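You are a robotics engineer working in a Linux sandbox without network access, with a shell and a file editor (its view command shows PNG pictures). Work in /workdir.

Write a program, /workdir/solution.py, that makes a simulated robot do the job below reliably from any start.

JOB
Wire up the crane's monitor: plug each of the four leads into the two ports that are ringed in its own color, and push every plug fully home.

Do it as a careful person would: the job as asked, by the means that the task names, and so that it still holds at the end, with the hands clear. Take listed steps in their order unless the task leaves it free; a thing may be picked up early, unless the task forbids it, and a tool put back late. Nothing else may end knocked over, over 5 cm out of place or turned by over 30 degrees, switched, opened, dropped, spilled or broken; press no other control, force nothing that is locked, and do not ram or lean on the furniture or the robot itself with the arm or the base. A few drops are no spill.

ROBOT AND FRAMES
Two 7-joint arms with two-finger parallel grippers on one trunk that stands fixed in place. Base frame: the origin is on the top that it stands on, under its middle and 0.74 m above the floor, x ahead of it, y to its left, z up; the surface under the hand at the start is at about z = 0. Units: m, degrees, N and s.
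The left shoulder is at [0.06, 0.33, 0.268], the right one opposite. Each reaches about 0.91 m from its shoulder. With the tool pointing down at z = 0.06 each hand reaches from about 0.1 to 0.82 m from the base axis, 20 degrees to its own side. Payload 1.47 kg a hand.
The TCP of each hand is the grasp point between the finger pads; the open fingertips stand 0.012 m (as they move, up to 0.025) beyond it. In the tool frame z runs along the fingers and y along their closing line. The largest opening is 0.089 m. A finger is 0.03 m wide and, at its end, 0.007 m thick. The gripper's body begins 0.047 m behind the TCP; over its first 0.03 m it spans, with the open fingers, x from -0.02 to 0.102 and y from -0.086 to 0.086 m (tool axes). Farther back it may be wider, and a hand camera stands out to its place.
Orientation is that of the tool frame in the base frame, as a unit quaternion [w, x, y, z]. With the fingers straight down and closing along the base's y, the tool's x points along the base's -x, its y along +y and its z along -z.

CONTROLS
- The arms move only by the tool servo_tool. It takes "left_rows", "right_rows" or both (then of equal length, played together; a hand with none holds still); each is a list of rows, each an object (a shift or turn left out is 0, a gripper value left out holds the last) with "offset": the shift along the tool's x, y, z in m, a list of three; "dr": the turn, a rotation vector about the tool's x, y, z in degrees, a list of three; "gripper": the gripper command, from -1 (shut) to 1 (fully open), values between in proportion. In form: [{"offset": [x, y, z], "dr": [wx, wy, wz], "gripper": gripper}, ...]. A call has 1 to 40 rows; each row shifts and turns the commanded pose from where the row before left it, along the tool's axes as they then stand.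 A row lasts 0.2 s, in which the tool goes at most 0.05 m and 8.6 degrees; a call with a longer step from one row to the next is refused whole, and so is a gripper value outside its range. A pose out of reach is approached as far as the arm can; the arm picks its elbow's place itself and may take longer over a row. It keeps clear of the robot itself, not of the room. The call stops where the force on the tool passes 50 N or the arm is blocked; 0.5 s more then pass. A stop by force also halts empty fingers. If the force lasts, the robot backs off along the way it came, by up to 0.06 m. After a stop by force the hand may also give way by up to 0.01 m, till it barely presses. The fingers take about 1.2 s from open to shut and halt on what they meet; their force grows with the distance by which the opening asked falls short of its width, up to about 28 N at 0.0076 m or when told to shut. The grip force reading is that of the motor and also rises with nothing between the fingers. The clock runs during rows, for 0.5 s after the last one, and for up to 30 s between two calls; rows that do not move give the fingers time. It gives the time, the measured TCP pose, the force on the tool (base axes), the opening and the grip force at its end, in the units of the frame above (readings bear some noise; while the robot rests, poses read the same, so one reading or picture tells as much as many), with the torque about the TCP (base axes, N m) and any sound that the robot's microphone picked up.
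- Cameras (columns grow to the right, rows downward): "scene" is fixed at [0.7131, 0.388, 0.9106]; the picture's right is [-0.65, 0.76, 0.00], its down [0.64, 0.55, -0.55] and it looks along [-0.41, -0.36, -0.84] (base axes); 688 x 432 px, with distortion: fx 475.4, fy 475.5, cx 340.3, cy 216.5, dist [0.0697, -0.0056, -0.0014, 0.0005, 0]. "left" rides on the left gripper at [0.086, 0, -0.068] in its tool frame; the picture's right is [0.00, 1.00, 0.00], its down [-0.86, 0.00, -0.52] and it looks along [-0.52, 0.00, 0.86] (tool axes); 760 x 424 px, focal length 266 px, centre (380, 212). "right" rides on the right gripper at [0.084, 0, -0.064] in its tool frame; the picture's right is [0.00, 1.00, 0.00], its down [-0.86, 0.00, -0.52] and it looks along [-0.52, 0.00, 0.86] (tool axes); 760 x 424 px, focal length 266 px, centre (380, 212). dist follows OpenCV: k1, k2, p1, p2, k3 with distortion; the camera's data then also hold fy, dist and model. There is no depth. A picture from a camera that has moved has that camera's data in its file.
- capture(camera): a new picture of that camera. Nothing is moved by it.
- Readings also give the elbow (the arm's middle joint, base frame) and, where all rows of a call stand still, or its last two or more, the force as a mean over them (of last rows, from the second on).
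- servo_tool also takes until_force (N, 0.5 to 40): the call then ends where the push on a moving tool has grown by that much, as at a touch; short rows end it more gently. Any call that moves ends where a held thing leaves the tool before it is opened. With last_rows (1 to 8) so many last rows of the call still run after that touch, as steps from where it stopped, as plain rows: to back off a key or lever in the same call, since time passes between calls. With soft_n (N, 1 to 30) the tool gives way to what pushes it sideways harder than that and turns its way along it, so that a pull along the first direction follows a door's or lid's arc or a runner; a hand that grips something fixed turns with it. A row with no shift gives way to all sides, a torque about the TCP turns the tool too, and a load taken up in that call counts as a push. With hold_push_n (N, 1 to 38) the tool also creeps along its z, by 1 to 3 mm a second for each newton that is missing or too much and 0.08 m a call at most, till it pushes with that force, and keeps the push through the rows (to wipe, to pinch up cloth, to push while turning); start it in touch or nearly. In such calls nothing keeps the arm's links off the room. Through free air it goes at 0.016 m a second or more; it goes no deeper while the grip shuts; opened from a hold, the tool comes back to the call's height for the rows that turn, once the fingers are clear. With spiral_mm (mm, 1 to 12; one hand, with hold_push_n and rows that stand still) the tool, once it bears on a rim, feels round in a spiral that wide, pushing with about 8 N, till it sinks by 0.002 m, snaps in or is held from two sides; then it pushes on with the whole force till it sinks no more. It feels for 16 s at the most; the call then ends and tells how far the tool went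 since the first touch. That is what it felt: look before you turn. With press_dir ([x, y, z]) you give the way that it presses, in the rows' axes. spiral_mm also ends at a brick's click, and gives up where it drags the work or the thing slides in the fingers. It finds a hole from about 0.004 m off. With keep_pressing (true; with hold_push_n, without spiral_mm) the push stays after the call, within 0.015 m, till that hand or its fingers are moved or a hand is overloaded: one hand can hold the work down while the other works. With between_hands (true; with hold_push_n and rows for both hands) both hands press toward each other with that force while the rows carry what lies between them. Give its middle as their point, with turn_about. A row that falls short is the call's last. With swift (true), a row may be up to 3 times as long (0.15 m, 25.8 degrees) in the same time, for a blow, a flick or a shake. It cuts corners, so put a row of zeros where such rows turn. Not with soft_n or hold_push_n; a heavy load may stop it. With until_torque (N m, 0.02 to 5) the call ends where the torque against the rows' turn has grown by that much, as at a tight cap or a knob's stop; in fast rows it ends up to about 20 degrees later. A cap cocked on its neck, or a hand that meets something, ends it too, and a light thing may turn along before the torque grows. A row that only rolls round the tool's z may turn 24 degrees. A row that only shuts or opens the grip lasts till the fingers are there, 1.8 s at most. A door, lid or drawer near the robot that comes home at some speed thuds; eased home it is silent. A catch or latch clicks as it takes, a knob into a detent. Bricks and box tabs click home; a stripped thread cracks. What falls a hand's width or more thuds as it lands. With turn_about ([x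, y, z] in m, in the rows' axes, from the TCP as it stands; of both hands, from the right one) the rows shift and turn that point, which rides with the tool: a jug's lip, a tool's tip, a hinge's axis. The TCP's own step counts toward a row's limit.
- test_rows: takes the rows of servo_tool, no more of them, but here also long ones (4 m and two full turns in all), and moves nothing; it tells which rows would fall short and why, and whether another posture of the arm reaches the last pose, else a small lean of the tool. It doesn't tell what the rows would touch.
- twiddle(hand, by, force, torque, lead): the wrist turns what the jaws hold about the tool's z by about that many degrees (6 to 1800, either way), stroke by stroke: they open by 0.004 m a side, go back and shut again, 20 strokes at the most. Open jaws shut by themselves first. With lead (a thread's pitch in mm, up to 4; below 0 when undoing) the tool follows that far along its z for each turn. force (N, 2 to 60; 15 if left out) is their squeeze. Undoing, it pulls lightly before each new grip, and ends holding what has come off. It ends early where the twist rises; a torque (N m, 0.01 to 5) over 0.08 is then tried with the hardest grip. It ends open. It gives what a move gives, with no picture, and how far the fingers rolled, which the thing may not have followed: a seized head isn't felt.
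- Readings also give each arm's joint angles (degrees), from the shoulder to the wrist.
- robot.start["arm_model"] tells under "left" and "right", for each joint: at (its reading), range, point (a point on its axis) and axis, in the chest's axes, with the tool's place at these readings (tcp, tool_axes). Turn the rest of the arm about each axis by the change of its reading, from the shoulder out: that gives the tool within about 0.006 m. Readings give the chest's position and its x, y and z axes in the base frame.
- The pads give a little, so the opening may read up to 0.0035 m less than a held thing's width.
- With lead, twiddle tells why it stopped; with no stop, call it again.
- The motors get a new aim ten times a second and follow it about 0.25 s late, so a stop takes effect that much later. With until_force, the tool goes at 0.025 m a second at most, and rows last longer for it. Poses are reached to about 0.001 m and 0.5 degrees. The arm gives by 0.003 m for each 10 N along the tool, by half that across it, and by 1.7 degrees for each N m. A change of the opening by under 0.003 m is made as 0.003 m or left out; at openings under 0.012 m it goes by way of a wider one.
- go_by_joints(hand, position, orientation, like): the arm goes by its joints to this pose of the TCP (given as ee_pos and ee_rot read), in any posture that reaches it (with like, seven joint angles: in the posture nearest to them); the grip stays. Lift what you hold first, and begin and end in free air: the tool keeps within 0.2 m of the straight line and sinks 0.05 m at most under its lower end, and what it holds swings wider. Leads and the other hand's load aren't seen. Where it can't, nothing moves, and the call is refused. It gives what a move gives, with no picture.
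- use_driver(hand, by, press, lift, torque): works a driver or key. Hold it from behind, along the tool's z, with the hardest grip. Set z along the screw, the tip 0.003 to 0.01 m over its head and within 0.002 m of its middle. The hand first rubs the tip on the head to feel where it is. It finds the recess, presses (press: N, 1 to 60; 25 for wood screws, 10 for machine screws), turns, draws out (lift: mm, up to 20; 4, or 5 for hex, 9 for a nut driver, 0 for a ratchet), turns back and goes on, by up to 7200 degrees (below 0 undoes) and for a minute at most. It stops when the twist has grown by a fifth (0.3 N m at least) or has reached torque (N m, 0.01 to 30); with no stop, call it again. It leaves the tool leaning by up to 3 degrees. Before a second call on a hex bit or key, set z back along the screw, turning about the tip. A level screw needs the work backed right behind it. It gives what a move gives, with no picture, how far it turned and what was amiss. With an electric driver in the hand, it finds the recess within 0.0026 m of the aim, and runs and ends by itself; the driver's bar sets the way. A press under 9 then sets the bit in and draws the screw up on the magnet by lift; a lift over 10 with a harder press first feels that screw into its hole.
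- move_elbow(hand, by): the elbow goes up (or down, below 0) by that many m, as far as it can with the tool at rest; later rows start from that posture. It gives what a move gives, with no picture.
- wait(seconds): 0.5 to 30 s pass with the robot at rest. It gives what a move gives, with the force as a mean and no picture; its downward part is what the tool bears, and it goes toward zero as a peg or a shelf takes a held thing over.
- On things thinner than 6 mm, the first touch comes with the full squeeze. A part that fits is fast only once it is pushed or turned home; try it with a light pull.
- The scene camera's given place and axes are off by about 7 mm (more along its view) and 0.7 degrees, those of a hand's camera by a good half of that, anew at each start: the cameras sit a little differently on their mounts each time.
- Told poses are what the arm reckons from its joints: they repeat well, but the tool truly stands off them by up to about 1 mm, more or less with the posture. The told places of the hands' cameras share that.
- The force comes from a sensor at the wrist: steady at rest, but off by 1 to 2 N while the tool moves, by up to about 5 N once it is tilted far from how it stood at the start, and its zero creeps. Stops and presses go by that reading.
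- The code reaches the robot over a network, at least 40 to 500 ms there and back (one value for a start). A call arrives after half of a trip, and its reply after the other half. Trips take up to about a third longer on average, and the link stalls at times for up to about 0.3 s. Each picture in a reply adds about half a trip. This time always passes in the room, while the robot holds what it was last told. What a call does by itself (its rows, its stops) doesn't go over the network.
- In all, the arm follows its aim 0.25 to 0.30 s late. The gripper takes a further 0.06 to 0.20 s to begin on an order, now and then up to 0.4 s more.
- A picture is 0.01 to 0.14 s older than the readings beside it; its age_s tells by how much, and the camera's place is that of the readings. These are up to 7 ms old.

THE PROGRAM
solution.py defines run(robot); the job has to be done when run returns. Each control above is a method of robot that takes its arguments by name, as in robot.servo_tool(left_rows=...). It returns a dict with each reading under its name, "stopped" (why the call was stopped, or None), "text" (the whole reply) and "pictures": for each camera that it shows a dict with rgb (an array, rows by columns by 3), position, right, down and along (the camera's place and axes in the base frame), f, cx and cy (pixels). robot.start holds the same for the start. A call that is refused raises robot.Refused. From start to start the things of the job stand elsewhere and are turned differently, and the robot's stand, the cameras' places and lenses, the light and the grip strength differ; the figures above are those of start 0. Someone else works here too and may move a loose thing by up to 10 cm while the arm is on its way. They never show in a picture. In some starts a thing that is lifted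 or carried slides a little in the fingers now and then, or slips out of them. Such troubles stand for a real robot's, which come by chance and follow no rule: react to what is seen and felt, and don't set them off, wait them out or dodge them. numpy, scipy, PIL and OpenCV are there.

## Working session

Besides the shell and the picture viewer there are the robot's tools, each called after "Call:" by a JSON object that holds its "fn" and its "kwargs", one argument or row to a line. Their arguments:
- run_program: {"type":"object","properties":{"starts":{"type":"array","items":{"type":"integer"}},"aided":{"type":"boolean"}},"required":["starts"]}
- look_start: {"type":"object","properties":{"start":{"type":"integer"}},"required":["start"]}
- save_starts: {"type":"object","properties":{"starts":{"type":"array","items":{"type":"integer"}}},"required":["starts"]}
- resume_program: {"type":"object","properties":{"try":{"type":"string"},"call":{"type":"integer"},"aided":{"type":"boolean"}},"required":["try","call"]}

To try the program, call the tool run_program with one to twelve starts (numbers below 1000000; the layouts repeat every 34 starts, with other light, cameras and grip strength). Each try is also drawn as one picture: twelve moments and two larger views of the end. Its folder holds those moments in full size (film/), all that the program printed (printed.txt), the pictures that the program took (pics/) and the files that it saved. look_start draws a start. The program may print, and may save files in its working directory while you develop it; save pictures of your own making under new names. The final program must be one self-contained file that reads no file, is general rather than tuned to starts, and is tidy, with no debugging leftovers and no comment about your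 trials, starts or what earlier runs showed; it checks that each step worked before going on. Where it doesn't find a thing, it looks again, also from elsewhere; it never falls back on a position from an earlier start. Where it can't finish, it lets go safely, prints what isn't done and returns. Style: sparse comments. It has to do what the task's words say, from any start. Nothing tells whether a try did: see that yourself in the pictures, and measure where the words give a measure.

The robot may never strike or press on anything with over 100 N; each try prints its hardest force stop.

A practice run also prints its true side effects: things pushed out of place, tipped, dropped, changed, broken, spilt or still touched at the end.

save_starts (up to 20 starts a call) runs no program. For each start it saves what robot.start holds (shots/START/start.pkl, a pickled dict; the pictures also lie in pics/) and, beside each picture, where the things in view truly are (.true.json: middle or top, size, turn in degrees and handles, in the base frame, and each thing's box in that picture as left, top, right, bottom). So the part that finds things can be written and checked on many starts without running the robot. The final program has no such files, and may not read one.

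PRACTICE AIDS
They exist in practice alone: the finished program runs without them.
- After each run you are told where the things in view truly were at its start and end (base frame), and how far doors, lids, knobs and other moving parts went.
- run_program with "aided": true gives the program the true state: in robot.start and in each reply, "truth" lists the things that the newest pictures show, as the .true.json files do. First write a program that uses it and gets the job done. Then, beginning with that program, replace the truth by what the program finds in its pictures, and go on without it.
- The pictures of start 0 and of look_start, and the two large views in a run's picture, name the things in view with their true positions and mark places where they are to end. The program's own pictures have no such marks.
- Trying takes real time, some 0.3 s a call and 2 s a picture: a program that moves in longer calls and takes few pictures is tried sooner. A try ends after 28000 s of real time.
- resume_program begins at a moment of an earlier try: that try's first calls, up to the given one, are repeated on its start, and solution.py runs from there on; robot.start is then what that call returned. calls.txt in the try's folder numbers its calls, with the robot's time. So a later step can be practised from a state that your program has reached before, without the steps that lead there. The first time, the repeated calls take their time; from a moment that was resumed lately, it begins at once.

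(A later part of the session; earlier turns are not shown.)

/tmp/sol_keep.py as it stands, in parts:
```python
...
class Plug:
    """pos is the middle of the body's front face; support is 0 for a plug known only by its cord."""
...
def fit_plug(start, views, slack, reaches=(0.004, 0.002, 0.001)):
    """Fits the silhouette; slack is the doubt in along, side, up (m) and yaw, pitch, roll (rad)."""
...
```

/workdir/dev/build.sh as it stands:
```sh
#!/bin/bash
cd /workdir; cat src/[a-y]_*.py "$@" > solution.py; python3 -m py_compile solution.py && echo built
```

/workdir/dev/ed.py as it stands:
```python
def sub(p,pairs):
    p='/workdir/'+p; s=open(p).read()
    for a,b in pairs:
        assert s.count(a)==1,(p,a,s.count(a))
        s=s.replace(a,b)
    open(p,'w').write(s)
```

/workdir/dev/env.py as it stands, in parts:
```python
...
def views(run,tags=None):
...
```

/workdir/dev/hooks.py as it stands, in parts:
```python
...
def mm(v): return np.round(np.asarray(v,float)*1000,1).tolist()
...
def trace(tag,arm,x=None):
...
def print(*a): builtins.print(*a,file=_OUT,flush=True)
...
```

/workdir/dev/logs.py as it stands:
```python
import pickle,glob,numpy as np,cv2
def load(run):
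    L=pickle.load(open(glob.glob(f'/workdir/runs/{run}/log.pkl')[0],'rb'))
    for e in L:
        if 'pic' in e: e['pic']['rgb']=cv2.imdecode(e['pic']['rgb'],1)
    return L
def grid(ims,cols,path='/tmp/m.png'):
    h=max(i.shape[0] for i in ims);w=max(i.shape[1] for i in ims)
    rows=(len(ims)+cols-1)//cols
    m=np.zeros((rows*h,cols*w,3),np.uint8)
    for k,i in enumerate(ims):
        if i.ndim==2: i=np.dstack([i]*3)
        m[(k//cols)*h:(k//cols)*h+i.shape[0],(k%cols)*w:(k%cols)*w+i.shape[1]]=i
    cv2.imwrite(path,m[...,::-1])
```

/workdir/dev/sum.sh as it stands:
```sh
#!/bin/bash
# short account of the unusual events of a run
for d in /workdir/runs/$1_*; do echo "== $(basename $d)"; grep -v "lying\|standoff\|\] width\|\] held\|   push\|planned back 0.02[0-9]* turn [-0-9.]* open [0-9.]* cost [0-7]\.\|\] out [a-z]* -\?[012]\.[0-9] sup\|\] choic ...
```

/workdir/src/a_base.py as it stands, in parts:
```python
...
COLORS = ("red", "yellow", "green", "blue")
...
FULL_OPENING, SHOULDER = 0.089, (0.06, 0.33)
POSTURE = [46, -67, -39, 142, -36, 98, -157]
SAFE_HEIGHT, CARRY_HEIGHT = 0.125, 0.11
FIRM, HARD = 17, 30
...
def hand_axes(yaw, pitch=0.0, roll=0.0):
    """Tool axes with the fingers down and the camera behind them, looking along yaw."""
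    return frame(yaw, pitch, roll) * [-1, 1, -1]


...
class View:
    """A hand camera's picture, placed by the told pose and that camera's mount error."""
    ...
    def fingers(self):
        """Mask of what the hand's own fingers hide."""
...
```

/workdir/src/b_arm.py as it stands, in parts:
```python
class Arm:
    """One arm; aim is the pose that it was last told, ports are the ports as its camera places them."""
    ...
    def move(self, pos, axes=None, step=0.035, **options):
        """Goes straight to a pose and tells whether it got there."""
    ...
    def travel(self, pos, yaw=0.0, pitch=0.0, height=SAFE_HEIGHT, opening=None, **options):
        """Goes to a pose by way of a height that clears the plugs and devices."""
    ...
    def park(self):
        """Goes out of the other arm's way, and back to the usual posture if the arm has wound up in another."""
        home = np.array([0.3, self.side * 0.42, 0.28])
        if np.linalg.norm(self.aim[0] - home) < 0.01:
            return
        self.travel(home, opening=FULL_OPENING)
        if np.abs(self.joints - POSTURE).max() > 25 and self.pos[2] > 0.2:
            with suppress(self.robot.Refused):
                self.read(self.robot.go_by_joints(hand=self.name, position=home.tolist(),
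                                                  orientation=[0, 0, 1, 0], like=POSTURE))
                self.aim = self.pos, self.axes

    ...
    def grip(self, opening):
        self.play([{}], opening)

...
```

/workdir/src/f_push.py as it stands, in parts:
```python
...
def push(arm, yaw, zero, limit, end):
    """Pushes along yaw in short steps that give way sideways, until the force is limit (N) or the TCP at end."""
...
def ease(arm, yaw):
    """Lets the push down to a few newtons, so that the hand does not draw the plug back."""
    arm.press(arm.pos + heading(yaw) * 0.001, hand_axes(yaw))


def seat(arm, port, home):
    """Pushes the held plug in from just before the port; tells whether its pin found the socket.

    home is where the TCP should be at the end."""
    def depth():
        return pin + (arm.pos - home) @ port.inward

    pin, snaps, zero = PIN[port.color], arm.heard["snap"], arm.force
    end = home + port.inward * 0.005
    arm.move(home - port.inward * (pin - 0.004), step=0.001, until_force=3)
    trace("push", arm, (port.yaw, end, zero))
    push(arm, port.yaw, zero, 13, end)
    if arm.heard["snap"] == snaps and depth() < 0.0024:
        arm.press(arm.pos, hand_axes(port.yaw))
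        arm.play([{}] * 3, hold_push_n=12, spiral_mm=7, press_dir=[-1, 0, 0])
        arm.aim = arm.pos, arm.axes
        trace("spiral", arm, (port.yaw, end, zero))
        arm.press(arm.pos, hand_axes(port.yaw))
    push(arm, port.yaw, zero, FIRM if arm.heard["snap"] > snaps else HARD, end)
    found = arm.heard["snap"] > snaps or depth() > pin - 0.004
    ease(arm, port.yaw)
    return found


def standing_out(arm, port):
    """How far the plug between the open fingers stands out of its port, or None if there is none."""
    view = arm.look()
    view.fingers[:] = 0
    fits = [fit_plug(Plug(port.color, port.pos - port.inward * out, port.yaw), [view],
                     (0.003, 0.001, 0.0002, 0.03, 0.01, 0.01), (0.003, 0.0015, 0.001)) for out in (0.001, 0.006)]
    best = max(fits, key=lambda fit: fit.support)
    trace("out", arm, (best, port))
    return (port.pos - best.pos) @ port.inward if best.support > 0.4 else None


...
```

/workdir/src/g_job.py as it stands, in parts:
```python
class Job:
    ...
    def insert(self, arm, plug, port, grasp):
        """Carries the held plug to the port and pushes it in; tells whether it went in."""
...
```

View /tmp/m1.png

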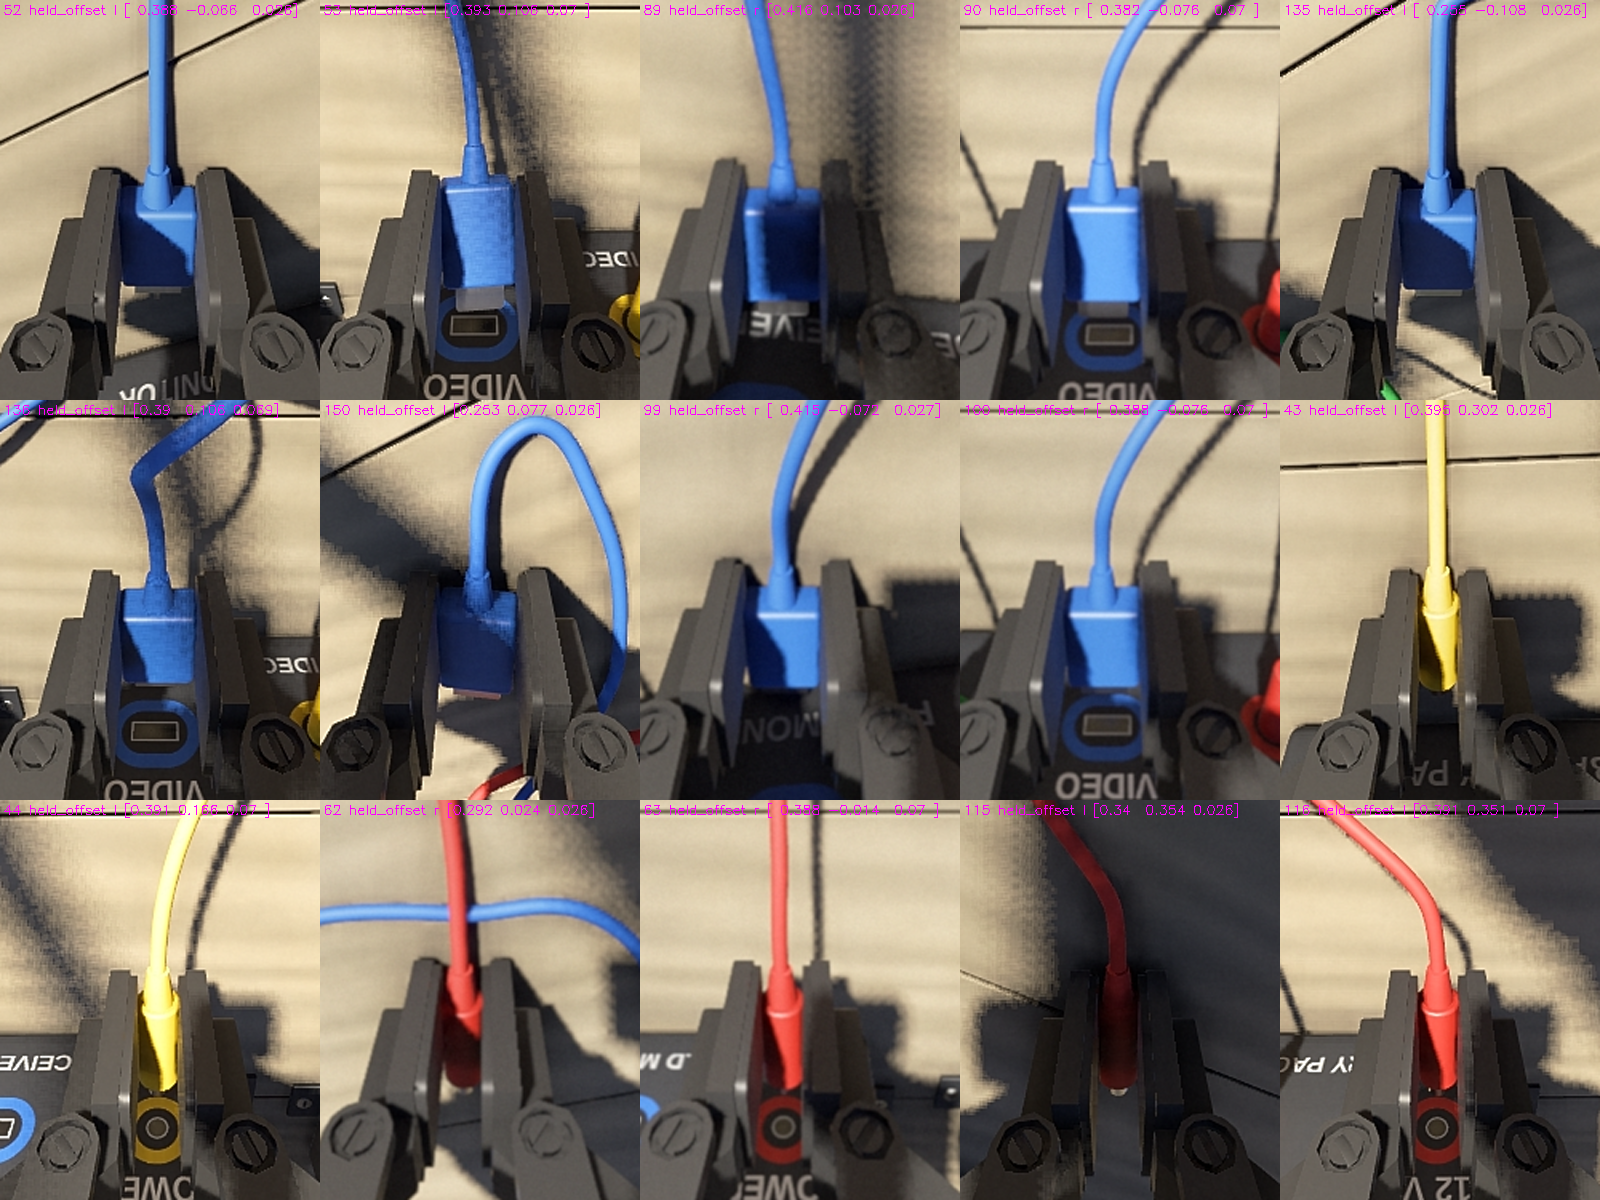

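```bash
cd /workdir; ls runs/*/log.pkl | wc -l; grep -h "\] out" runs/01[0-9]*/trace.txt runs/02*/trace.txt | awk '{print $6}' | sort -n | uniq -c | head -30; echo; grep -h -B1 "\] out" runs/01[3-9]*/trace.txt runs/02*/trace.txt | grep "push -\(7\|8\|9\|1[0-9]\)\." | grep -v '\*' | head
cat > dev/t_held.py <<'EOF'
from env import *
import pickle
runs=[os.path.basename(os.path.dirname(f)) for f in sorted(glob.glob('/workdir/runs/*/log.pkl')) if os.path.basename(os.path.dirname(f))[:3] in ('013','017','018','021')]
out=[]
for run in runs:
    V=views(run,['held_offset'])
    tr=[l for l in open(f'/workdir/runs/{run}/trace.txt')]
    col={}; c=None
    for l in tr:
        if '] choice' in l and '->' in l: c=l.split('->')[1].split()[1]
        if '] held' in l: col[int(l.split('/')[1].split(']')[0])-1]=(c,eval(l.split('held ')[1].split(' sup')[0]))
    for v in V:
        e=v.e
        if e['i'] not in col: continue
        out.append((run,e['i'],col[e['i']],{k:e[k] for k in ('pic','pos','axes','width','truth')},v.arm.mount))
pickle.dump(out,open('/tmp/held.pkl','wb')); print(len(out))
EOF
cd dev; time python3 t_held.py
```

```text
59
      4 0.05
      1 0.06
      1 0.14
      1 0.34
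      1 0.51
      1 0.55
      1 0.57
      1 0.58
      2 0.59
      2 0.66
      4 0.67
      3 0.68
      1 0.70
      7 0.71
      1 0.72
      5 0.73
      2 0.74
      6 0.75
      5 0.76
      7 0.77
     24 0.78
     14 0.79
     16 0.80
     24 0.81
     15 0.82
     58 0.83
     46 0.84
      9 0.85
     72 0.86
     29 0.87

    push -8.4/6(3,4) -8.1/14(3,6) -7.9/18(1,6) -7.6/21(2,5) -6.6/23 -4.1/24 -2.1/25 0.7/26 1.8/27 2.0/34(2,6) yz [ 0.1 -1.3]
531
real	0m39.195s
user	0m36.395s
sys	0m2.373s
```

```bash
cd /workdir; grep -B8 -A6 "push -8.4/6(3,4)" runs/0*/trace.txt | cut -c1-220; cat > dev/t_held2.py <<'EOF'
from env import *
import pickle
D=pickle.load(open('/tmp/held.pkl','rb'))
res=[]
for run,i,(c,off),e,mount in D:
    a=types.SimpleNamespace(mount=mount,pos=e['pos'],axes=e['axes'],width=e['width'])
    v=View(e['pic'],a); v.fingers[:]=0
    hand=a.axes*[-1,1,-1]; yaw=np.arctan2(hand[1,0],hand[0,0])
    st=Plug(c,a.pos+hand@(np.array(off)/1000),yaw,np.arcsin(hand[2,0]))
    p=fit_plug(st,[v],(0.004,0.003,0.0001,0.005,0.3,0.002))
    res.append((run,i,c,a.pos[2]>0.05,np.array(off),(p.middle-a.pos)@hand*1000,np.degrees(p.pitch-st.pitch),p.support))
pickle.dump(res,open('/tmp/held2.pkl','wb'))
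for c in COLORS:
    for up in (0,1):
        P=np.array([r[6] for r in res if r[2]==c and r[3]==up]); print(c,up,len(P),np.percentile(P,[0,2,10,50,90,98,100]).round(1))
    dp=[(b[6]-a[6],b[5][0]-a[5][0],a[0],a[1]) for a,b in zip(res,res[1:]) if a[0]==b[0] and b[1]==a[1]+1 and b[3] and not a[3] and a[2]==c]
    print('  dpitch',np.percentile([d[0] for d in dp],[0,2,10,50,90,98,100]).round(1),'dalong',np.percentile([d[1] for d in dp],[0,2,10,50,90,98,100]).round(1))
    print('  ',[(round(d[0]),round(d[1],1),d[2],d[3]) for d in dp if abs(d[0])>7 or abs(d[1])>1.5])
print([(r[0],r[1],r[2],round(r[6]),round(r[7],2)) for r in res if abs(r[6])>10])
EOF
cd dev; time python3 t_held2.py
```

```text
runs/013_start10/trace.txt-[214/81] planned back 0.0235 turn -0.17 open 0.037 cost 1.5
runs/013_start10/trace.txt-[216/82] lying [265.8, 215.9] yaw 27.0 sup 1.00 err [-0.9, -0.6, -0.0] 0.0 tilt 90
runs/013_start10/trace.txt-[220/82] width 12.2 table 0.2
runs/013_start10/trace.txt-[220/83] held [23.6, 0.3, -19.3] sup 0.71 true [25.4, -0.2, -19.2] tilt 90
runs/013_start10/trace.txt-[224/84] held [25.9, 0.4, -19.3] sup 0.65 true [24.7, -0.2, -19.0] tilt 90
runs/013_start10/trace.txt-[225/84] standoff port [450.2, 349.8, 44.8] -0.8 lag [-0.1, 0.3]
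runs/013_start10/trace.txt-    push -10.2/0 -8.4/5(2,4) -7.2/7 -5.6/10 -4.4/13(0,5) -4.2/13 -1.7/9 -0.0/18(1,6)* yz [0.5 0.8]
runs/013_start10/trace.txt-[235/85] out red 8.1 sup 0.66 true [450.0, 350.0, 45.0] 0.0 tilt 91
runs/013_start10/trace.txt:    push -8.4/6(3,4) -8.1/14(3,6) -7.9/18(1,6) -7.6/21(2,5) -6.6/23 -4.1/24 -2.1/25 0.7/26 1.8/27 2.0/34(2,6) yz [ 0.1 -1.3]
runs/013_start10/trace.txt-[249/86] out red 3.2 sup 0.89 true [450.0, 350.0, 44.0] 0.0 tilt 93
runs/013_start10/trace.txt-    push -3.4/8(4,6) -3.2/13(2,6) -3.0/18(1,7) -2.9/23(1,5) -2.5/26(1,4) -1.5/28 -0.6/26 1.2/29 1.3/30 1.5/31 yz [ 0.1 -0.4]
runs/013_start10/trace.txt-[263/87] out red 2.9 sup 0.78 true [450.0, 350.0, 44.0] 0.0 tilt 92
runs/013_start10/trace.txt-[269/91] choice g(0.31,-0.30,-54) -> r green -0.30 port -0.275
runs/013_start10/trace.txt-[270/92] planned back 0.021 turn 0.00 open 0.032 cost 11.6
runs/013_start10/trace.txt-[272/93] lying [314.0, -297.7] yaw -53.1 sup 0.98 err [-0.8, -1.7, 0.0] -0.1 tilt 90
red 0 69 [-10.9  -9.5  -5.9  -1.2   3.5   6.8  10.3]
red 1 64 [-12.   -7.5  -4.   -1.1   2.5   7.7   9.5]
  dpitch [-12.8  -8.8  -5.4   0.4   5.    8.6  14.1] dalong [-2.3 -1.6 -1.1  0.6  1.9  3.3  3.9]
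   [(7, np.float64(2.0), '013_start10', 82), (-7, np.float64(3.6), '013_start11', 46), (-8, np.float64(2.4), '013_start14', 46), (0, np.float64(1.9), '013_start15', 100), (-6, np.float64(2.0), '013_start3', 43), (0, np.float64(1.8), '017_start12', 94), (1, np.float64(2.1), '017_start17', 102), (14, np.float64(-2.3), '017_start19', 57), (-13, np.float64(3.9), '017_start5', 95), (9, np.float64(-1.4), '018_start136008', 96), (-9, np.float64(1.8), '018_start306019', 66), (3, np.float64(-1.6), '018_start68004', 46), (-9, np.float64(1.7), '021_start510018', 64)]
yellow 0 65 [-14.  -13.2 -11.7  -4.7   1.8   5.5   7.4]
yellow 1 64 [-9.2 -8.5 -5.  -0.3  2.9  3.6  5.6]
  dpitch [-9.1 -7.1 -3.8  2.7 12.9 16.8 17.3] dalong [-4.  -3.6 -2.7 -0.   1.6  1.9  1.9]
   [(8, np.float64(-0.5), '013_start10', 28), (13, np.float64(-3.4), '013_start11', 55), (-7, np.float64(1.9), '013_start12', 94), (0, np.float64(1.6), '013_start13', 114), (-3, np.float64(1.6), '013_start15', 65), (0, np.float64(1.6), '013_start15', 114), (8, np.float64(-1.1), '013_start3', 79), (10, np.float64(-1.0), '013_start7', 28), (13, np.float64(-2.2), '013_start7', 46), (-4, np.float64(1.9), '017_start12', 104), (12, np.float64(-3.0), '017_start16', 34), (14, np.float64(-2.4), '017_start17', 28), (8, np.float64(0.9), '017_start18', 46), (-4, np.float64(1.7), '017_start2', 103), (7, np.float64(-0.7), '017_start5', 46), (16, np.float64(-3.4), '018_start136008', 37), (9, np.float64(-3.6), '018_start272013', 43), (6, np.float64(-1.6), '018_start272013', 52), (17, np.float64(-3.2), '018_start306019', 34), (17, np.float64(-4.0), '018_start306019', 75), (1, np.float64(1.7), '018_start340007', 28), (12, np.float64(-2.8), '018_start68004', 28), (-5, np.float64(1.9), '018_start68004', 82), (-9, np.float64(1.8), '021_start238015',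 96), (16, np.float64(-2.1), '021_start408012', 80), (8, np.float64(-1.2), '021_start442014', 28), (9, np.float64(-2.2), '021_start442014', 37), (7, np.float64(-1.6), '021_start510018', 37), (13, np.float64(-1.3), '021_start510018', 55)]
green 0 64 [-9.3 -8.3 -5.8 -0.2  4.2  8.6  9.5]
green 1 64 [-10.6  -6.6  -3.6   0.4   4.5   8.1   9. ]
  dpitch [-10.4  -9.4  -5.4   0.7   7.    8.7  10. ] dalong [-2.4 -2.2 -1.   0.3  1.9  2.7  3.5]
   [(6, np.float64(-2.4), '013_start14', 82), (-3, np.float64(1.7), '013_start3', 52), (5, np.float64(1.9), '013_start7', 83), (7, np.float64(-0.9), '017_start0', 73), (-8, np.float64(1.1), '017_start12', 28), (0, np.float64(2.0), '017_start16', 86), (2, np.float64(1.5), '017_start17', 87), (-5, np.float64(3.5), '017_start18', 104), (8, np.float64(-0.8), '017_start5', 63), (2, np.float64(2.1), '017_start5', 77), (-7, np.float64(1.8), '018_start102006', 116), (10, np.float64(-2.2), '018_start170009', 82), (9, np.float64(-2.2), '018_start170009', 91), (-5, np.float64(2.4), '018_start238015', 122), (-10, np.float64(2.0), '018_start272013', 104), (-7, np.float64(1.5), '018_start306019', 52), (7, np.float64(0.4), '018_start306019', 107), (-5, np.float64(2.5), '018_start340007', 78), (8, np.float64(-0.8), '018_start68004', 73), (-2, np.float64(1.9), '021_start238015', 78), (7, np.float64(-1.8), '021_start408012', 71), (-10, np.float64(2.8), '021_start476016', 70), (3, np.float64(1.6), '021_start510018', 97)]
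blue 0 71 [-7.4 -2.1 -0.6  1.6  3.9  5.2  5.8]
blue 1 70 [-7.7 -5.8 -0.8  1.1  2.5  4.7 12.1]
  dpitch [-11.6  -6.9  -2.6  -0.4   2.3   4.7  10.9] dalong [-1.8 -1.4 -0.5  0.2  1.4  2.4  3.4]
   [(-2, np.float64(2.4), '017_start0', 64), (-3, np.float64(1.7), '017_start2', 55), (2, np.float64(2.4), '017_start5', 55), (-1, np.float64(2.2), '021_start374011', 73), (11, np.float64(-1.8), '021_start408012', 52), (-12, np.float64(3.4), '021_start408012', 89), (-8, np.float64(-1.0), '021_start408012', 135), (-1, np.float64(2.4), '021_start510018', 73)]
[('013_start11', 37, 'red', 10, np.float64(0.77)), ('013_start11', 55, 'yellow', -12, np.float64(0.6)), ('013_start7', 28, 'yellow', -12, np.float64(0.56)), ('013_start7', 46, 'yellow', -10, np.float64(0.54)), ('017_start16', 34, 'yellow', -12, np.float64(0.61)), ('017_start17', 28, 'yellow', -12, np.float64(0.6)), ('017_start19', 57, 'red', -11, np.float64(0.56)), ('017_start5', 96, 'red', -12, np.float64(0.61)), ('018_start136008', 37, 'yellow', -12, np.float64(0.63)), ('018_start136008', 96, 'red', -10, np.float64(0.61)), ('018_start272013', 43, 'yellow', -12, np.float64(0.61)), ('018_start272013', 105, 'green', -11, np.float64(0.79)), ('018_start306019', 34, 'yellow', -14, np.float64(0.47)), ('018_start306019', 75, 'yellow', -14, np.float64(0.53)), ('018_start68004', 28, 'yellow', -11, np.float64(0.68)), ('021_start408012', 53, 'blue', 12, np.float64(0.74)), ('021_start408012', 80, 'yellow', -10, np.float64(0.66)), ('021_start510018', 55, 'yellow', -12, np.float64(0.44))]
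real	0m32.534s
user	0m26.634s
sys	0m4.778s
```

```bash
cd /workdir; python3 - <<'EOF'
import sys; sys.path.insert(0,'dev')
from ed import sub
sub('src/f_push.py',[
('''    push(arm, port.yaw, zero, FIRM if arm.heard["snap"] > snaps else HARD, end)
    found = arm.heard["snap"] > snaps or depth() > pin - 0.004
    ease(arm, port.yaw)
    return found
''','''    push(arm, port.yaw, zero, FIRM if arm.heard["snap"] > snaps else HARD, end)
    ease(arm, port.yaw)
    if arm.heard["snap"] > snaps:
        return True
    out = standing_out(arm, port) if depth() > pin - 0.005 else None
    return out is not None and out < 0.003
'''),
('"""How far the plug between the open fingers stands out','"""How far the plug between the fingers stands out'),
('''Pushes the held plug in from just before the port; tells whether its pin found the socket.''','''Pushes the held plug in from just before the port; tells whether it was heard or seen to go in.'''),
])
EOF
grep -h "lying" runs/021*/trace.txt | awk '{print $NF}' | sort -n | head -5; sed -n 140,175p runs/021_start408012/trace.txt | cut -c1-200
```

```text
0.75
0.75
0.78
0.78
0.79
[559/158] width 20.7 table 0.4 gentle 0.1 0.8N
[560/158] lay ([246.7, -90.2, 0.0], np.float64(0.0)) at [249.2, 69.8, 39.7]
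[572/162] choice b(0.28,-0.08,4) -> l blue -0.08 port 0.105
[575/163] planned back 0.021 turn 0.00 open 0.041 cost 0.0
[577/164] lying [283.7, -82.4] yaw 2.5 sup 0.91
[582/164] width 22.2 table 0.5 gentle 1.2 21.5N
[582/165] held [21.4, 1.0, -20.3] sup 0.46
[588/166] held [21.9, 0.0, -20.3] sup 0.68
[590/166] standoff port [450.0, 104.8, 44.9] -0.2 lag [1.9, -0.8]
    push -6.6/3 -5.6/6 -5.4/11 -5.3/12 -4.4/12 -4.3/14 -3.7/18 2.6/12* 2.7/18 yz [ 0.8 -1.7]
[602/167] out blue 1.1 sup 0.92
[602/167] choice 
    push -0.4/9(3,6) -0.2/12(2,6) 0.0/18(2,7) yz [0.2 0.8]
[616/168] out green 0.9 sup 0.84
    push 0.3/7 0.5/14(1,6) 0.6/15 0.7/18(0,5) yz [ 0.3 -0.2]
[628/169] out green 0.4 sup 0.87
    push 1.4/6 1.5/12(-0,5) 1.7/17(-0,6) yz [ 0.2 -0.5]
[640/170] out blue 0.6 sup 0.88
    push 1.8/6 2.0/12(0,4) 2.1/17(-1,5) 2.2/18 yz [ 0.1 -0.9]
[653/171] out red 0.6 sup 0.84
    push -2.3/8(-0,5) -2.1/14(-0,8) -2.0/15(-1,4) -1.9/16 -1.9/18(-0,4) yz [ 0.2 -0.3]
[669/172] out yellow 0.6 sup 0.95
    push -2.4/8(-2,5) -2.0/13(-2,6) -1.9/17(-2,6) -1.8/16 -1.8/20(-0,6) yz [ 0.3 -0.6]
[683/173] out yellow 1.0 sup 0.95
    push -3.5/11(-2,8) -3.3/14 -3.2/17(-1,5) yz [-0.  -2.3]
[695/174] out red 0.5 sup 0.86
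```

```bash
cd /workdir; cat > dev/inject.py <<'EOF'
import random
_rng=random.Random()
_travel=Arm.travel
def _tr(self,pos,yaw=0.0,pitch=0.0,height=SAFE_HEIGHT,opening=None,**o):
    if not hasattr(_rng,'seeded'):
        _rng.seeded=1; _rng.seed(int(self.robot.start['pictures']['scene']['rgb'].sum()))
    if self.holding and height==CARRY_HEIGHT and _rng.random()<0.3:
        t=_rng.random()
        self.move([*self.aim[0][:2],height],**o)
        self.move(self.aim[0]+(np.array([*pos[:2],height])-self.aim[0])*t,hand_axes(self.yaw+(yaw-self.yaw)*t),**o)
        self.grip(self.width+0.01); self.grip(0)
        print('   INJECT drop',mm(self.pos),mm(self.width))
        self.stopped='injected'
        return False
    return _travel(self,pos,yaw,pitch,height,opening,**o)
Arm.travel=_tr
EOF
dev/build.sh dev/hooks.py dev/inject.py; python3 -c "
for n in (544001,578002,612004,646006,680009,714010): print(n,n%34)"
```

```text
built
544001 1
578002 2
612004 4
646006 6
680009 9
714010 10
```

Call:
{"fn": "run_program", "kwargs": {
  "starts": [544001,578002,612004,646006,680009,714010],
  "aided": true
}}

```text
start 544001: the program ran to its end; ended at 1001 s after 590 calls; force stops 0; side effects: none; picture: runs/022_start544001/film.png
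truly, at the start (base frame, m): yellow lead middle [0.306, 0.497, 0.003]; yellow plug middle [0.415, 0.53, 0.006], turned -94.0 degrees; yellow plug middle [0.41, 0.451, 0.006], turned -94.0 degrees; red lead middle [0.28, 0.159, 0.002]; red plug middle [0.403, 0.273, 0.006], turned -91.0 degrees; red plug middle [0.401, 0.043, 0.006], turned -91.0 degrees; blue lead middle [0.251, -0.031, 0.003]; blue plug middle [0.367, -0.006, 0.006], turned -100.0 degrees; blue plug middle [0.352, -0.094, 0.006], turned -100.0 degrees; green lead middle [0.315, -0.221, 0.003]; green plug middle [0.414, -0.16, 0.006], turned -78.0 degrees; green plug middle [0.43, -0.239, 0.006], turned -78.0 degrees
truly, at the end (base frame, m): yellow lead middle [0.332, 0.322, 0.022]; yellow plug middle [0.435, 0.38, 0.045], turned -90.0 degrees; yellow plug middle [0.435, 0.265, 0.044], turned -90.0 degrees; red lead middle [0.347, 0.266, 0.017]; red plug middle [0.435, 0.45, 0.045], turned -90.0 degrees; red plug middle [0.435, 0.085, 0.045], turned -90.0 degrees; blue lead middle [0.333, 0.115, 0.021]; blue plug middle [0.435, 0.205, 0.045], turned -90.0 degrees; blue plug middle [0.434, 0.025, 0.044], turned -90.0 degrees; green lead middle [0.334, -0.106, 0.023]; green plug middle [0.437, -0.035, 0.045], turned -90.0 degrees; green plug middle [0.437, -0.175, 0.045], turned -90.0 degrees
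FILLED 8 sure 8 failed 5 calls 457 pics 135

start 578002: the program ran to its end; ended at 1419 s after 814 calls; force stops 0; side effects: none; picture: runs/022_start578002/film.png
truly, at the start (base frame, m): yellow lead middle [0.224, 0.413, 0.003]; yellow plug middle [0.334, 0.385, 0.006], turned -125.0 degrees; yellow plug middle [0.289, 0.32, 0.006], turned -125.0 degrees; red lead middle [0.244, 0.137, 0.002]; red plug middle [0.394, 0.21, 0.006], turned -107.0 degrees; red plug middle [0.325, -0.01, 0.006], turned -108.0 degrees; blue lead middle [0.266, -0.192, 0.003]; blue plug middle [0.339, -0.098, 0.006], turned -60.0 degrees; blue plug middle [0.384, -0.177, 0.006], turned -60.0 degrees; green lead middle [0.314, -0.382, 0.003]; green plug middle [0.393, -0.297, 0.006], turned -63.0 degrees; green plug middle [0.429, -0.368, 0.006], turned -63.0 degrees
truly, at the end (base frame, m): yellow lead middle [0.332, 0.225, 0.02]; yellow plug middle [0.435, 0.28, 0.044], turned -91.0 degrees; yellow plug middle [0.435, 0.165, 0.044], turned -90.0 degrees; red lead middle [0.344, 0.167, 0.025]; red plug middle [0.435, 0.35, 0.046], turned -90.0 degrees; red plug middle [0.435, -0.015, 0.045], turned -90.0 degrees; blue lead middle [0.333, 0.015, 0.022]; blue plug middle [0.434, 0.105, 0.045], turned -91.0 degrees; blue plug middle [0.434, -0.075, 0.045], turned -90.0 degrees; green lead middle [0.334, -0.205, 0.023]; green plug middle [0.437, -0.135, 0.045], turned -90.0 degrees; green plug middle [0.437, -0.275, 0.045], turned -90.0 degrees
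FILLED 8 sure 8 failed 11 calls 639 pics 177

start 612004: the program ran to its end; ended at 1093 s after 666 calls; force stops 0; side effects: none; picture: runs/022_start612004/film.png
truly, at the start (base frame, m): yellow lead middle [0.3, 0.388, 0.003]; yellow plug middle [0.414, 0.384, 0.006], turned -113.0 degrees; yellow plug middle [0.383, 0.31, 0.006], turned -113.0 degrees; red lead middle [0.247, 0.164, 0.002]; red plug middle [0.411, 0.201, 0.006], turned -121.0 degrees; red plug middle [0.293, 0.003, 0.006], turned -121.0 degrees; blue lead middle [0.246, -0.032, 0.003]; blue plug middle [0.364, -0.045, 0.006], turned -118.0 degrees; blue plug middle [0.321, -0.124, 0.006], turned -118.0 degrees; green lead middle [0.257, -0.339, 0.003]; green plug middle [0.346, -0.264, 0.006], turned -70.0 degrees; green plug middle [0.373, -0.34, 0.006], turned -70.0 degrees
truly, at the end (base frame, m): yellow lead middle [0.332, 0.221, 0.022]; yellow plug middle [0.435, 0.28, 0.045], turned -90.0 degrees; yellow plug middle [0.435, 0.165, 0.045], turned -90.0 degrees; red lead middle [0.346, 0.165, 0.022]; red plug middle [0.435, 0.35, 0.046], turned -90.0 degrees; red plug middle [0.435, -0.015, 0.045], turned -90.0 degrees; blue lead middle [0.333, 0.015, 0.022]; blue plug middle [0.435, 0.105, 0.045], turned -90.0 degrees; blue plug middle [0.434, -0.075, 0.044], turned -90.0 degrees; green lead middle [0.334, -0.206, 0.023]; green plug middle [0.437, -0.135, 0.045], turned -90.0 degrees; green plug middle [0.437, -0.275, 0.045], turned -89.0 degrees
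FILLED 8 sure 8 failed 7 calls 521 pics 147

start 646006: the program ran to its end; ended at 871 s after 508 calls; force stops 0; side effects: none; picture: runs/022_start646006/film.png
truly, at the start (base frame, m): yellow lead middle [0.195, 0.181, 0.003]; yellow plug middle [0.297, 0.231, 0.006], turned -84.0 degrees; yellow plug middle [0.305, 0.151, 0.006], turned -84.0 degrees; red lead middle [0.281, 0.098, 0.002]; red plug middle [0.409, 0.182, 0.006], turned -113.0 degrees; red plug middle [0.318, -0.029, 0.006], turned -113.0 degrees; blue lead middle [0.25, -0.159, 0.003]; blue plug middle [0.357, -0.107, 0.006], turned -86.0 degrees; blue plug middle [0.363, -0.197, 0.006], turned -86.0 degrees; green lead middle [0.303, -0.298, 0.003]; green plug middle [0.417, -0.274, 0.006], turned -98.0 degrees; green plug middle [0.406, -0.353, 0.006], turned -98.0 degrees
truly, at the end (base frame, m): yellow lead middle [0.332, 0.176, 0.023]; yellow plug middle [0.435, 0.23, 0.045], turned -90.0 degrees; yellow plug middle [0.435, 0.115, 0.045], turned -90.0 degrees; red lead middle [0.362, 0.124, 0.031]; red plug middle [0.435, 0.3, 0.045], turned -90.0 degrees; red plug middle [0.435, -0.065, 0.045], turned -90.0 degrees; blue lead middle [0.333, -0.035, 0.022]; blue plug middle [0.435, 0.055, 0.045], turned -90.0 degrees; blue plug middle [0.434, -0.125, 0.045], turned -90.0 degrees; green lead middle [0.334, -0.255, 0.023]; green plug middle [0.437, -0.185, 0.045], turned -90.0 degrees; green plug middle [0.437, -0.325, 0.045], turned -90.0 degrees
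FILLED 8 sure 8 failed 1 calls 400 pics 110

start 680009: the program ran to its end; ended at 837 s after 454 calls; force stops 0; side effects: none; picture: runs/022_start680009/film.png
truly, at the start (base frame, m): yellow lead middle [0.265, 0.383, 0.003]; yellow plug middle [0.375, 0.354, 0.006], turned -125.0 degrees; yellow plug middle [0.329, 0.289, 0.006], turned -125.0 degrees; red lead middle [0.236, 0.145, 0.002]; red plug middle [0.39, 0.212, 0.006], turned -110.0 degrees; red plug middle [0.312, -0.005, 0.006], turned -110.0 degrees; blue lead middle [0.263, -0.071, 0.003]; blue plug middle [0.38, -0.093, 0.006], turned -123.0 degrees; blue plug middle [0.332, -0.169, 0.006], turned -123.0 degrees; green lead middle [0.263, -0.309, 0.003]; green plug middle [0.352, -0.235, 0.006], turned -71.0 degrees; green plug middle [0.379, -0.311, 0.006], turned -71.0 degrees
truly, at the end (base frame, m): yellow lead middle [0.332, 0.222, 0.022]; yellow plug middle [0.435, 0.28, 0.045], turned -90.0 degrees; yellow plug middle [0.435, 0.165, 0.045], turned -90.0 degrees; red lead middle [0.344, 0.167, 0.022]; red plug middle [0.435, 0.35, 0.045], turned -90.0 degrees; red plug middle [0.435, -0.015, 0.045], turned -90.0 degrees; blue lead middle [0.333, 0.015, 0.022]; blue plug middle [0.435, 0.105, 0.045], turned -90.0 degrees; blue plug middle [0.434, -0.075, 0.045], turned -90.0 degrees; green lead middle [0.334, -0.205, 0.023]; green plug middle [0.437, -0.135, 0.045], turned -90.0 degrees; green plug middle [0.437, -0.275, 0.045], turned -90.0 degrees
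FILLED 8 sure 8 failed 0 calls 353 pics 103

start 714010: the program ran to its end; ended at 1316 s after 720 calls; force stops 0; side effects: none; picture: runs/022_start714010/film.png
truly, at the start (base frame, m): yellow lead middle [0.275, 0.298, 0.003]; yellow plug middle [0.359, 0.375, 0.006], turned -68.0 degrees; yellow plug middle [0.389, 0.301, 0.006], turned -68.0 degrees; red lead middle [0.194, 0.054, 0.003]; red plug middle [0.253, 0.21, 0.006], turned -63.0 degrees; red plug middle [0.354, 0.005, 0.006], turned -64.0 degrees; blue lead middle [0.295, -0.09, 0.004]; blue plug middle [0.408, -0.074, 0.006], turned -105.0 degrees; blue plug middle [0.396, -0.154, 0.006], turned -100.0 degrees; green lead middle [0.241, -0.189, 0.003]; green plug middle [0.353, -0.22, 0.006], turned -126.0 degrees; green plug middle [0.306, -0.285, 0.006], turned -126.0 degrees
truly, at the end (base frame, m): yellow lead middle [0.332, 0.224, 0.022]; yellow plug middle [0.435, 0.28, 0.045], turned -90.0 degrees; yellow plug middle [0.435, 0.165, 0.045], turned -90.0 degrees; red lead middle [0.342, 0.165, 0.027]; red plug middle [0.435, 0.35, 0.045], turned -90.0 degrees; red plug middle [0.434, -0.015, 0.044], turned -91.0 degrees; blue lead middle [0.333, 0.014, 0.022]; blue plug middle [0.435, 0.105, 0.045], turned -90.0 degrees; blue plug middle [0.434, -0.075, 0.045], turned -90.0 degrees; green lead middle [0.334, -0.205, 0.023]; green plug middle [0.437, -0.135, 0.045], turned -90.0 degrees; green plug middle [0.437, -0.275, 0.045], turned -90.0 degrees
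FILLED 8 sure 8 failed 9 calls 556 pics 166
```

```bash
cd /workdir; dev/sum.sh 022 150 | grep -v "POSTURE\|snag None"
```

```text
== 022_start544001
    ['heard: thud']
   INJECT drop [393.5, 61.0, 109.9] 0.0
[81/42] -> l yellow 0.45 port 0.265 ASIDE
[92/44] lay ([307.6, 491.1, 0.0], (0.0)) at [403.6, 451.1, 39.6]
    ['heard: thud']
   INJECT drop [391.5, 425.0, 110.9] 0.0
   RESET left [[71.9, -87.9, -40.5, 138.8, -47.6, 118.4, -137.3]]
    ['heard: thud']
   INJECT drop [389.7, 191.1, 109.1] 0.0
   RESET left [[72.2, -87.9, -40.7, 138.5, -47.7, 118.5, -137.3]]
   SHORT right [403.5, -161.4, 48.0] [-4.7, 3.5, 0.5] 12 [70.4, 4.8, -43.0, 147.4, 9.1, 29.3, -172.3] []
   STOP right [413.8, -221.4, 25.8] {} stopped in row 7 (right hand): the held thing left the tool; the commanded pose is now the measured one [0.1, 0
[355/122] planned back 0.021 turn 0.00 open 0.032 cost 10.6
== 022_start578002
   INJECT drop [355.4, -27.0, 109.7] 0.0
   INJECT drop [324.5, 261.2, 109.7] 0.0
    ['heard: thud']
   INJECT drop [351.4, 227.1, 109.9] 0.0
   STOP right [406.4, -334.8, 25.7] {} stopped in row 7 (right hand): the held thing left the tool; the commanded pose is now the measured one [0.1, 0
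[282/96] slipped 0.0115 at [380.1, -275.1, 69.7]
[282/96] lay ([328.0, -275.1, 0.0], (0.0)) at [380.1, -275.1, 69.7]
[329/110] planned back 0.005 turn -0.17 open 0.037 cost 17.1
   STOP left [401.1, 207.9, 25.5] {} stopped in row 8 (left hand): the held thing left the tool; the commanded pose is now the measured one [-0.1, -0.
[338/111] NOTHELD 18.3 table 0.5 gentle 6.3 14.1N
[347/116] planned back 0.089 turn 0.00 open 0.032 cost 17.6
[354/116] lay ([287.8, 323.3, 0.0], (0.7999999999999998)) at [322.9, 217.1, 40.5]
   INJECT drop [315.5, 240.3, 110.3] 0.0
[370/121] planned back 0.005 turn 0.00 open 0.024 cost 13.0
[378/122] lay ([349.0, 208.2, 0.0], (0.0)) at [379.6, 228.2, 40.1]
   INJECT drop [389.1, 167.1, 110.3] 0.0
[442/143] planned back 0.10300000000000001 turn 0.00 open 0.032 cost 19.5
[449/143] lay ([253.0, 278.7, 0.0], (0.7999999999999998)) at [239.2, 242.5, 40.3]
   INJECT drop [336.9, 340.4, 109.4] 0.0
    ['heard: thud']
   INJECT drop [353.7, 346.3, 109.8] 0.0
[600/172] out yellow 3.5 sup 0.81 true [450.0, 164.7, 45.0] -1.0 tilt 90
[623/174] out yellow 4.0 sup 0.57 true [450.0, 279.7, 45.0] -1.0 tilt 90
== 022_start612004
   SHORT left [349.0, 404.5, 180.0] [39.0, -119.5, -27.8] 0 [174.9, 15.6, -167.8, 144.6, 4.4, 58.1, -175.6] []
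   SHORT left [300.0, 420.0, 280.0] [29.5, -148.3, -57.9] 1 [175.1, 32.0, -166.1, 144.9, 8.1, 75.4, -175.5] []
   RESET left [[175.1, 32.0, -166.1, 144.9, 8.1, 75.4, -175.5]]
    ['heard: thud']
   INJECT drop [389.2, 98.1, 110.0] 0.0
    ['heard: thud']
   INJECT drop [393.2, 298.2, 109.9] 0.0
[109/50] planned back 0.032 turn 0.00 open 0.032 cost 10.1
[117/51] lay ([321.0, 350.8, 0.0], (0.0)) at [365.9, 210.8, 40.0]
[266/92] planned back 0.021 turn 0.00 open 0.041 cost 8.6
[296/101] planned back 0.021 turn 0.00 open 0.032 cost 22.9
   STOP left [391.3, 296.6, 35.0] {'until_force': 6}  [0.3, 0.5, 1.4]
[311/108] planned back 0.187 turn 0.00 open 0.024 cost 30.8
[318/108] lay ([309.6, 232.9, 0.0], (1.2999999999999998)) at [282.6, 218.9, 40.2]
[334/113] planned back 0.0235 turn 0.00 open 0.024 cost 9.4
[370/122] planned back 0.061 turn 0.00 open 0.032 cost 14.0
[377/122] lay ([292.0, 345.2, 0.0], (0.0)) at [331.4, 305.2, 39.9]
   INJECT drop [368.2, 350.8, 109.8] 0.0
   SHORT right [431.2, -275.3, 110.0] [-1.2, 5.0, 1.9] 1 [70.0, -15.6, -61.5, 146.1, -20.2, 42.6, -156.4] []
== 022_start646006
   RESET left [[20.9, -53.1, -28.5, 144.1, -22.2, 85.7, -175.2]]
    ['heard: thud']
   INJECT drop [380.4, 13.8, 109.6] 0.0
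== 022_start680009
== 022_start714010
   INJECT drop [397.3, -6.4, 109.7] 0.0
    ['heard: thud']
   INJECT drop [392.7, 89.3, 109.9] 0.0
   INJECT drop [409.5, 92.6, 109.7] 0.0
[94/48] planned back 0.032 turn -0.35 open 0.052 cost 12.1
[100/49] NOTHELD 25.2 table 0.4 gentle 4.2 16.3N
[110/54] planned back 0.061 turn 0.00 open 0.032 cost 14.1
[117/54] lay ([292.4, 103.9, 0.0], (0.0)) at [386.7, 83.9, 39.8]
   INJECT drop [387.3, -90.8, 110.1] 0.0
[329/120] slipped 0.0115 at [387.4, -277.6, 68.8]
[329/120] lay ([332.4, -277.6, 0.0], (0.0)) at [387.4, -277.6, 68.8]
[409/143] planned back 0.061 turn 0.00 open 0.032 cost 14.0
[419/143] lay ([217.4, -93.5, 0.0], (0.0)) at [381.8, -13.5, 31.3]
   STOP left [382.3, -12.2, 47.2] {'until_force': 8}  [4.2, -1.6, -4.4]
   STOP left [381.5, -13.2, 47.0] {'until_force': 8}  [4.1, -2.1, -3.9]
   INJECT drop [382.2, -12.9, 46.1] 2.9
[434/148] planned back 0.061 turn 0.00 open 0.032 cost 14.0
[441/148] lay ([267.4, 343.1, 0.0], (0.0)) at [229.4, 183.1, 39.5]
```

```bash
cd /workdir; ls runs/022_start612004; head -c 1500 runs/022_start612004/calls.txt; echo; sed -n 45,75p runs/022_start612004/calls.txt | cut -c1-200; head -8 runs/022_start612004/trace.txt | cut -c1-250; python3 - <<'EOF'
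import pickle,glob
s=pickle.load(open(sorted(glob.glob('/workdir/shots/*/start.pkl'))[0],'rb'))
import json
print(json.dumps(s['arm_model']['left'],default=lambda o:o.tolist())[:1800])
EOF
cat dev/mkresume.py
```

```text
calls.txt
film
film.png
log.pkl
pics
printed.txt
solution.py
trace.txt
1 2.8 s servo_tool
2 5.3 s servo_tool
3 5.4 s capture
4 8.0 s servo_tool
5 8.1 s capture
6 10.3 s servo_tool
7 10.4 s capture
8 12.4 s servo_tool
9 12.5 s capture
10 15.0 s servo_tool
11 15.0 s capture
12 17.3 s servo_tool
13 17.3 s capture
14 19.6 s servo_tool
15 19.6 s capture
16 22.1 s servo_tool
17 22.1 s capture
18 24.4 s servo_tool
19 24.4 s capture
20 26.7 s servo_tool
21 26.8 s capture
22 28.8 s servo_tool
23 28.9 s capture
24 32.3 s servo_tool
25 34.2 s servo_tool
26 34.3 s capture
27 37.0 s servo_tool
28 37.0 s capture
29 39.1 s servo_tool
30 39.1 s capture
31 41.2 s servo_tool
32 41.3 s capture
33 43.8 s servo_tool
34 43.8 s capture
35 46.1 s servo_tool
36 46.1 s capture
37 48.4 s servo_tool
38 48.5 s capture
39 50.9 s servo_tool
40 51.0 s capture
41 53.3 s servo_tool
42 53.3 s capture
43 55.6 s servo_tool
44 55.6 s capture
45 57.7 s servo_tool
46 57.8 s capture
47 60.4 s servo_tool
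48 60.4 s capture
49 63.1 s servo_tool
50 63.1 s capture
51 66.6 s servo_tool
52 67.8 s servo_tool
53 70.3 s servo_tool
54 70.4 s capture
55 73.1 s servo_tool
56 73.1 s capture
57 77.8 s servo_tool
58 77.9 s capture
59 79.5 s servo_tool
60 83.5 s servo_tool
61 83.6 s capture
62 85.2 s servo_tool
63 87.4 s servo_tool
64 88.6 s servo_tool
65 90.5 s servo_tool
66 91.7 s servo_tool
67 91.7 s capture
68 93.4 s servo_tool
69 97.2 s servo_tool
70 104.0 s servo_tool
71 106.6 s servo_tool
72 106.7 s capture
73 108.7 s servo_tool
74 110.8 s servo_tool
75 112.2 s servo_tool
76 113.5 s servo_tool
7
45 57.7 s servo_tool
46 57.8 s capture
47 60.4 s servo_tool
48 60.4 s capture
49 63.1 s servo_tool
50 63.1 s capture
51 66.6 s servo_tool
52 67.8 s servo_tool
53 70.3 s servo_tool
54 70.4 s capture
55 73.1 s servo_tool
56 73.1 s capture
57 77.8 s servo_tool
58 77.9 s capture
59 79.5 s servo_tool
60 83.5 s servo_tool
61 83.6 s capture
62 85.2 s servo_tool
63 87.4 s servo_tool
64 88.6 s servo_tool
65 90.5 s servo_tool
66 91.7 s servo_tool
67 91.7 s capture
68 93.4 s servo_tool
69 97.2 s servo_tool
70 104.0 s servo_tool
71 106.6 s servo_tool
72 106.7 s capture
73 108.7 s servo_tool
74 110.8 s servo_tool
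75 112.2 s servo_tool
[30/26] choice b(0.38,-0.05,-29) y(0.43,0.38,-22) r(0.42,0.19,-31) g(0.39,-0.33,20) g(0.36,-0.26,20) r(0.31,-0.00,-31) y(0.40,0.30,-24) b(0.34,-0.13,-28) -> l yellow 0.30 port 0.165
[31/27] planned back 0.021 turn 0.00 open 0.032 cost 0.0
[33/28] lying [396.3, 304.2] yaw -23.0 sup 0.90 err [-0.5, -0.1, -0.1] -0.0 tilt 90
[38/28] width 12.0 table 0.3 gentle 0.0 0.4N
[38/29] held [21.1, -0.1, -19.7] sup 0.75 true [21.3, 0.7, -19.7] tilt 90
[42/30] held [21.0, 0.2, -19.7] sup 0.89 true [21.5, 0.4, -19.2] tilt 90
[43/30] standoff port [449.5, 164.7, 45.0] -0.0 lag [0.5, 0.5]
    push -9.7/-0 -7.8/3 -6.6/8 -5.1/11(1,4) -4.7/12 -4.6/12 -4.3/12 -3.8/14 0.2/11* 0.3/18(1,4) yz [0.1 0.7]
{"at": [70.36, -27.77, -29.19, 117.54, -13.16, 87.25, -135.29], "range": [[-175.0, 175.0], [-116.0, 118.0], [-175.0, 175.0], [-3.0, 181.0], [-175.0, 175.0], [-95.0, 178.0], [-175.0, 175.0]], "point": [[0.06, 0.33, 0.0], [0.06, 0.33, 0.0], [0.0141, 0.4586, 0.2593], [0.0519, 0.429, 0.2806], [0.31, 0.1983, 0.3394], [0.31, 0.1983, 0.3394], [0.364, 0.1449, 0.2424]], "axis": [[0.0, 0.0, -1.0], [0.9418, 0.3361, 0.0], [0.1566, -0.4388, -0.8848], [0.6772, 0.6999, -0.2273], [-0.7099, 0.7026, 0.0484], [0.7034, 0.7108, 0.0002], [0.0002, -0.0004, 1.0]], "slides": [false, false, false, false, false, false, false], "tcp": [0.364, 0.145, 0.0926], "tool_axes": [[-1.0, -0.0002, 0.0002], [-0.0002, 1.0, 0.0004], [-0.0002, 0.0004, -1.0]]}
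"""usage: mkresume.py RUN LOGINDEX -> /tmp/resume.py (append to the build)"""
import sys,pickle,numpy as np
L=pickle.load(open(f'/workdir/runs/{sys.argv[1]}/log.pkl','rb')); i=int(sys.argv[2])
M={e['hand']:(e['mount'].tolist(),[(c,p.tolist(),float(y)) for c,p,y in e['ports']]) for e in L if e['tag']=='mount'}
F=[(c,p.tolist()) for c,p,y in L[i]['filled']]
open('/tmp/resume.py','w').write(f'''
def _fp(self):
    M={M!r}
    for arm in self.arms:
        arm.mount=np.array(M[arm.name][0]); arm.ports=[Port(c,np.array(p),y) for c,p,y in M[arm.name][1]]
    left,right=self.arms
    self.bench=Bench(left.ports+[p for p in right.ports if not left.own(p)])
    for c,p in {F!r}:
        port=min(self.bench.ports,key=lambda q:np.linalg.norm(q.pos-p)); self.bench.filled.append(port)
        arm=self.arms[int(port.pos[1]<0.03)]
        self.seats[port]=arm,arm.own(port).pos+[-0.021,0,0.0195]
Job.find_ports=_fp
''')
print('resume at call',L[i]['call']+i+1)
```

```bash
cd /workdir; python3 - <<'EOF'
import sys; sys.path.insert(0,'dev')
from ed import sub
sub('src/b_arm.py',[
('''        if np.linalg.norm(self.aim[0] - home) < 0.01:
            return
        self.travel(home, opening=FULL_OPENING)
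        if np.abs(self.joints - POSTURE).max() > 25 and self.pos[2] > 0.2:
            with suppress(self.robot.Refused):
''','''        if np.linalg.norm(self.aim[0] - home) < 0.01:
            return
        if not self.travel(home, opening=FULL_OPENING):
            self.move([*self.pos[:2], home[2]])
        if np.abs(self.joints - POSTURE).max() > 25 and self.pos[2] > 0.18:
            with suppress(self.robot.Refused):
'''),
])
EOF
dev/build.sh dev/hooks.py; python3 -c "
L=[34*(21000+731*k)+l for k,l in enumerate((0,3,5,7,8,13,17,19,12,15))]; print(L,[n%34 for n in L])"
```

```text
built
[714000, 738857, 763713, 788569, 813424, 838283, 863141, 887997, 912844, 937701] [0, 3, 5, 7, 8, 13, 17, 19, 12, 15]
```

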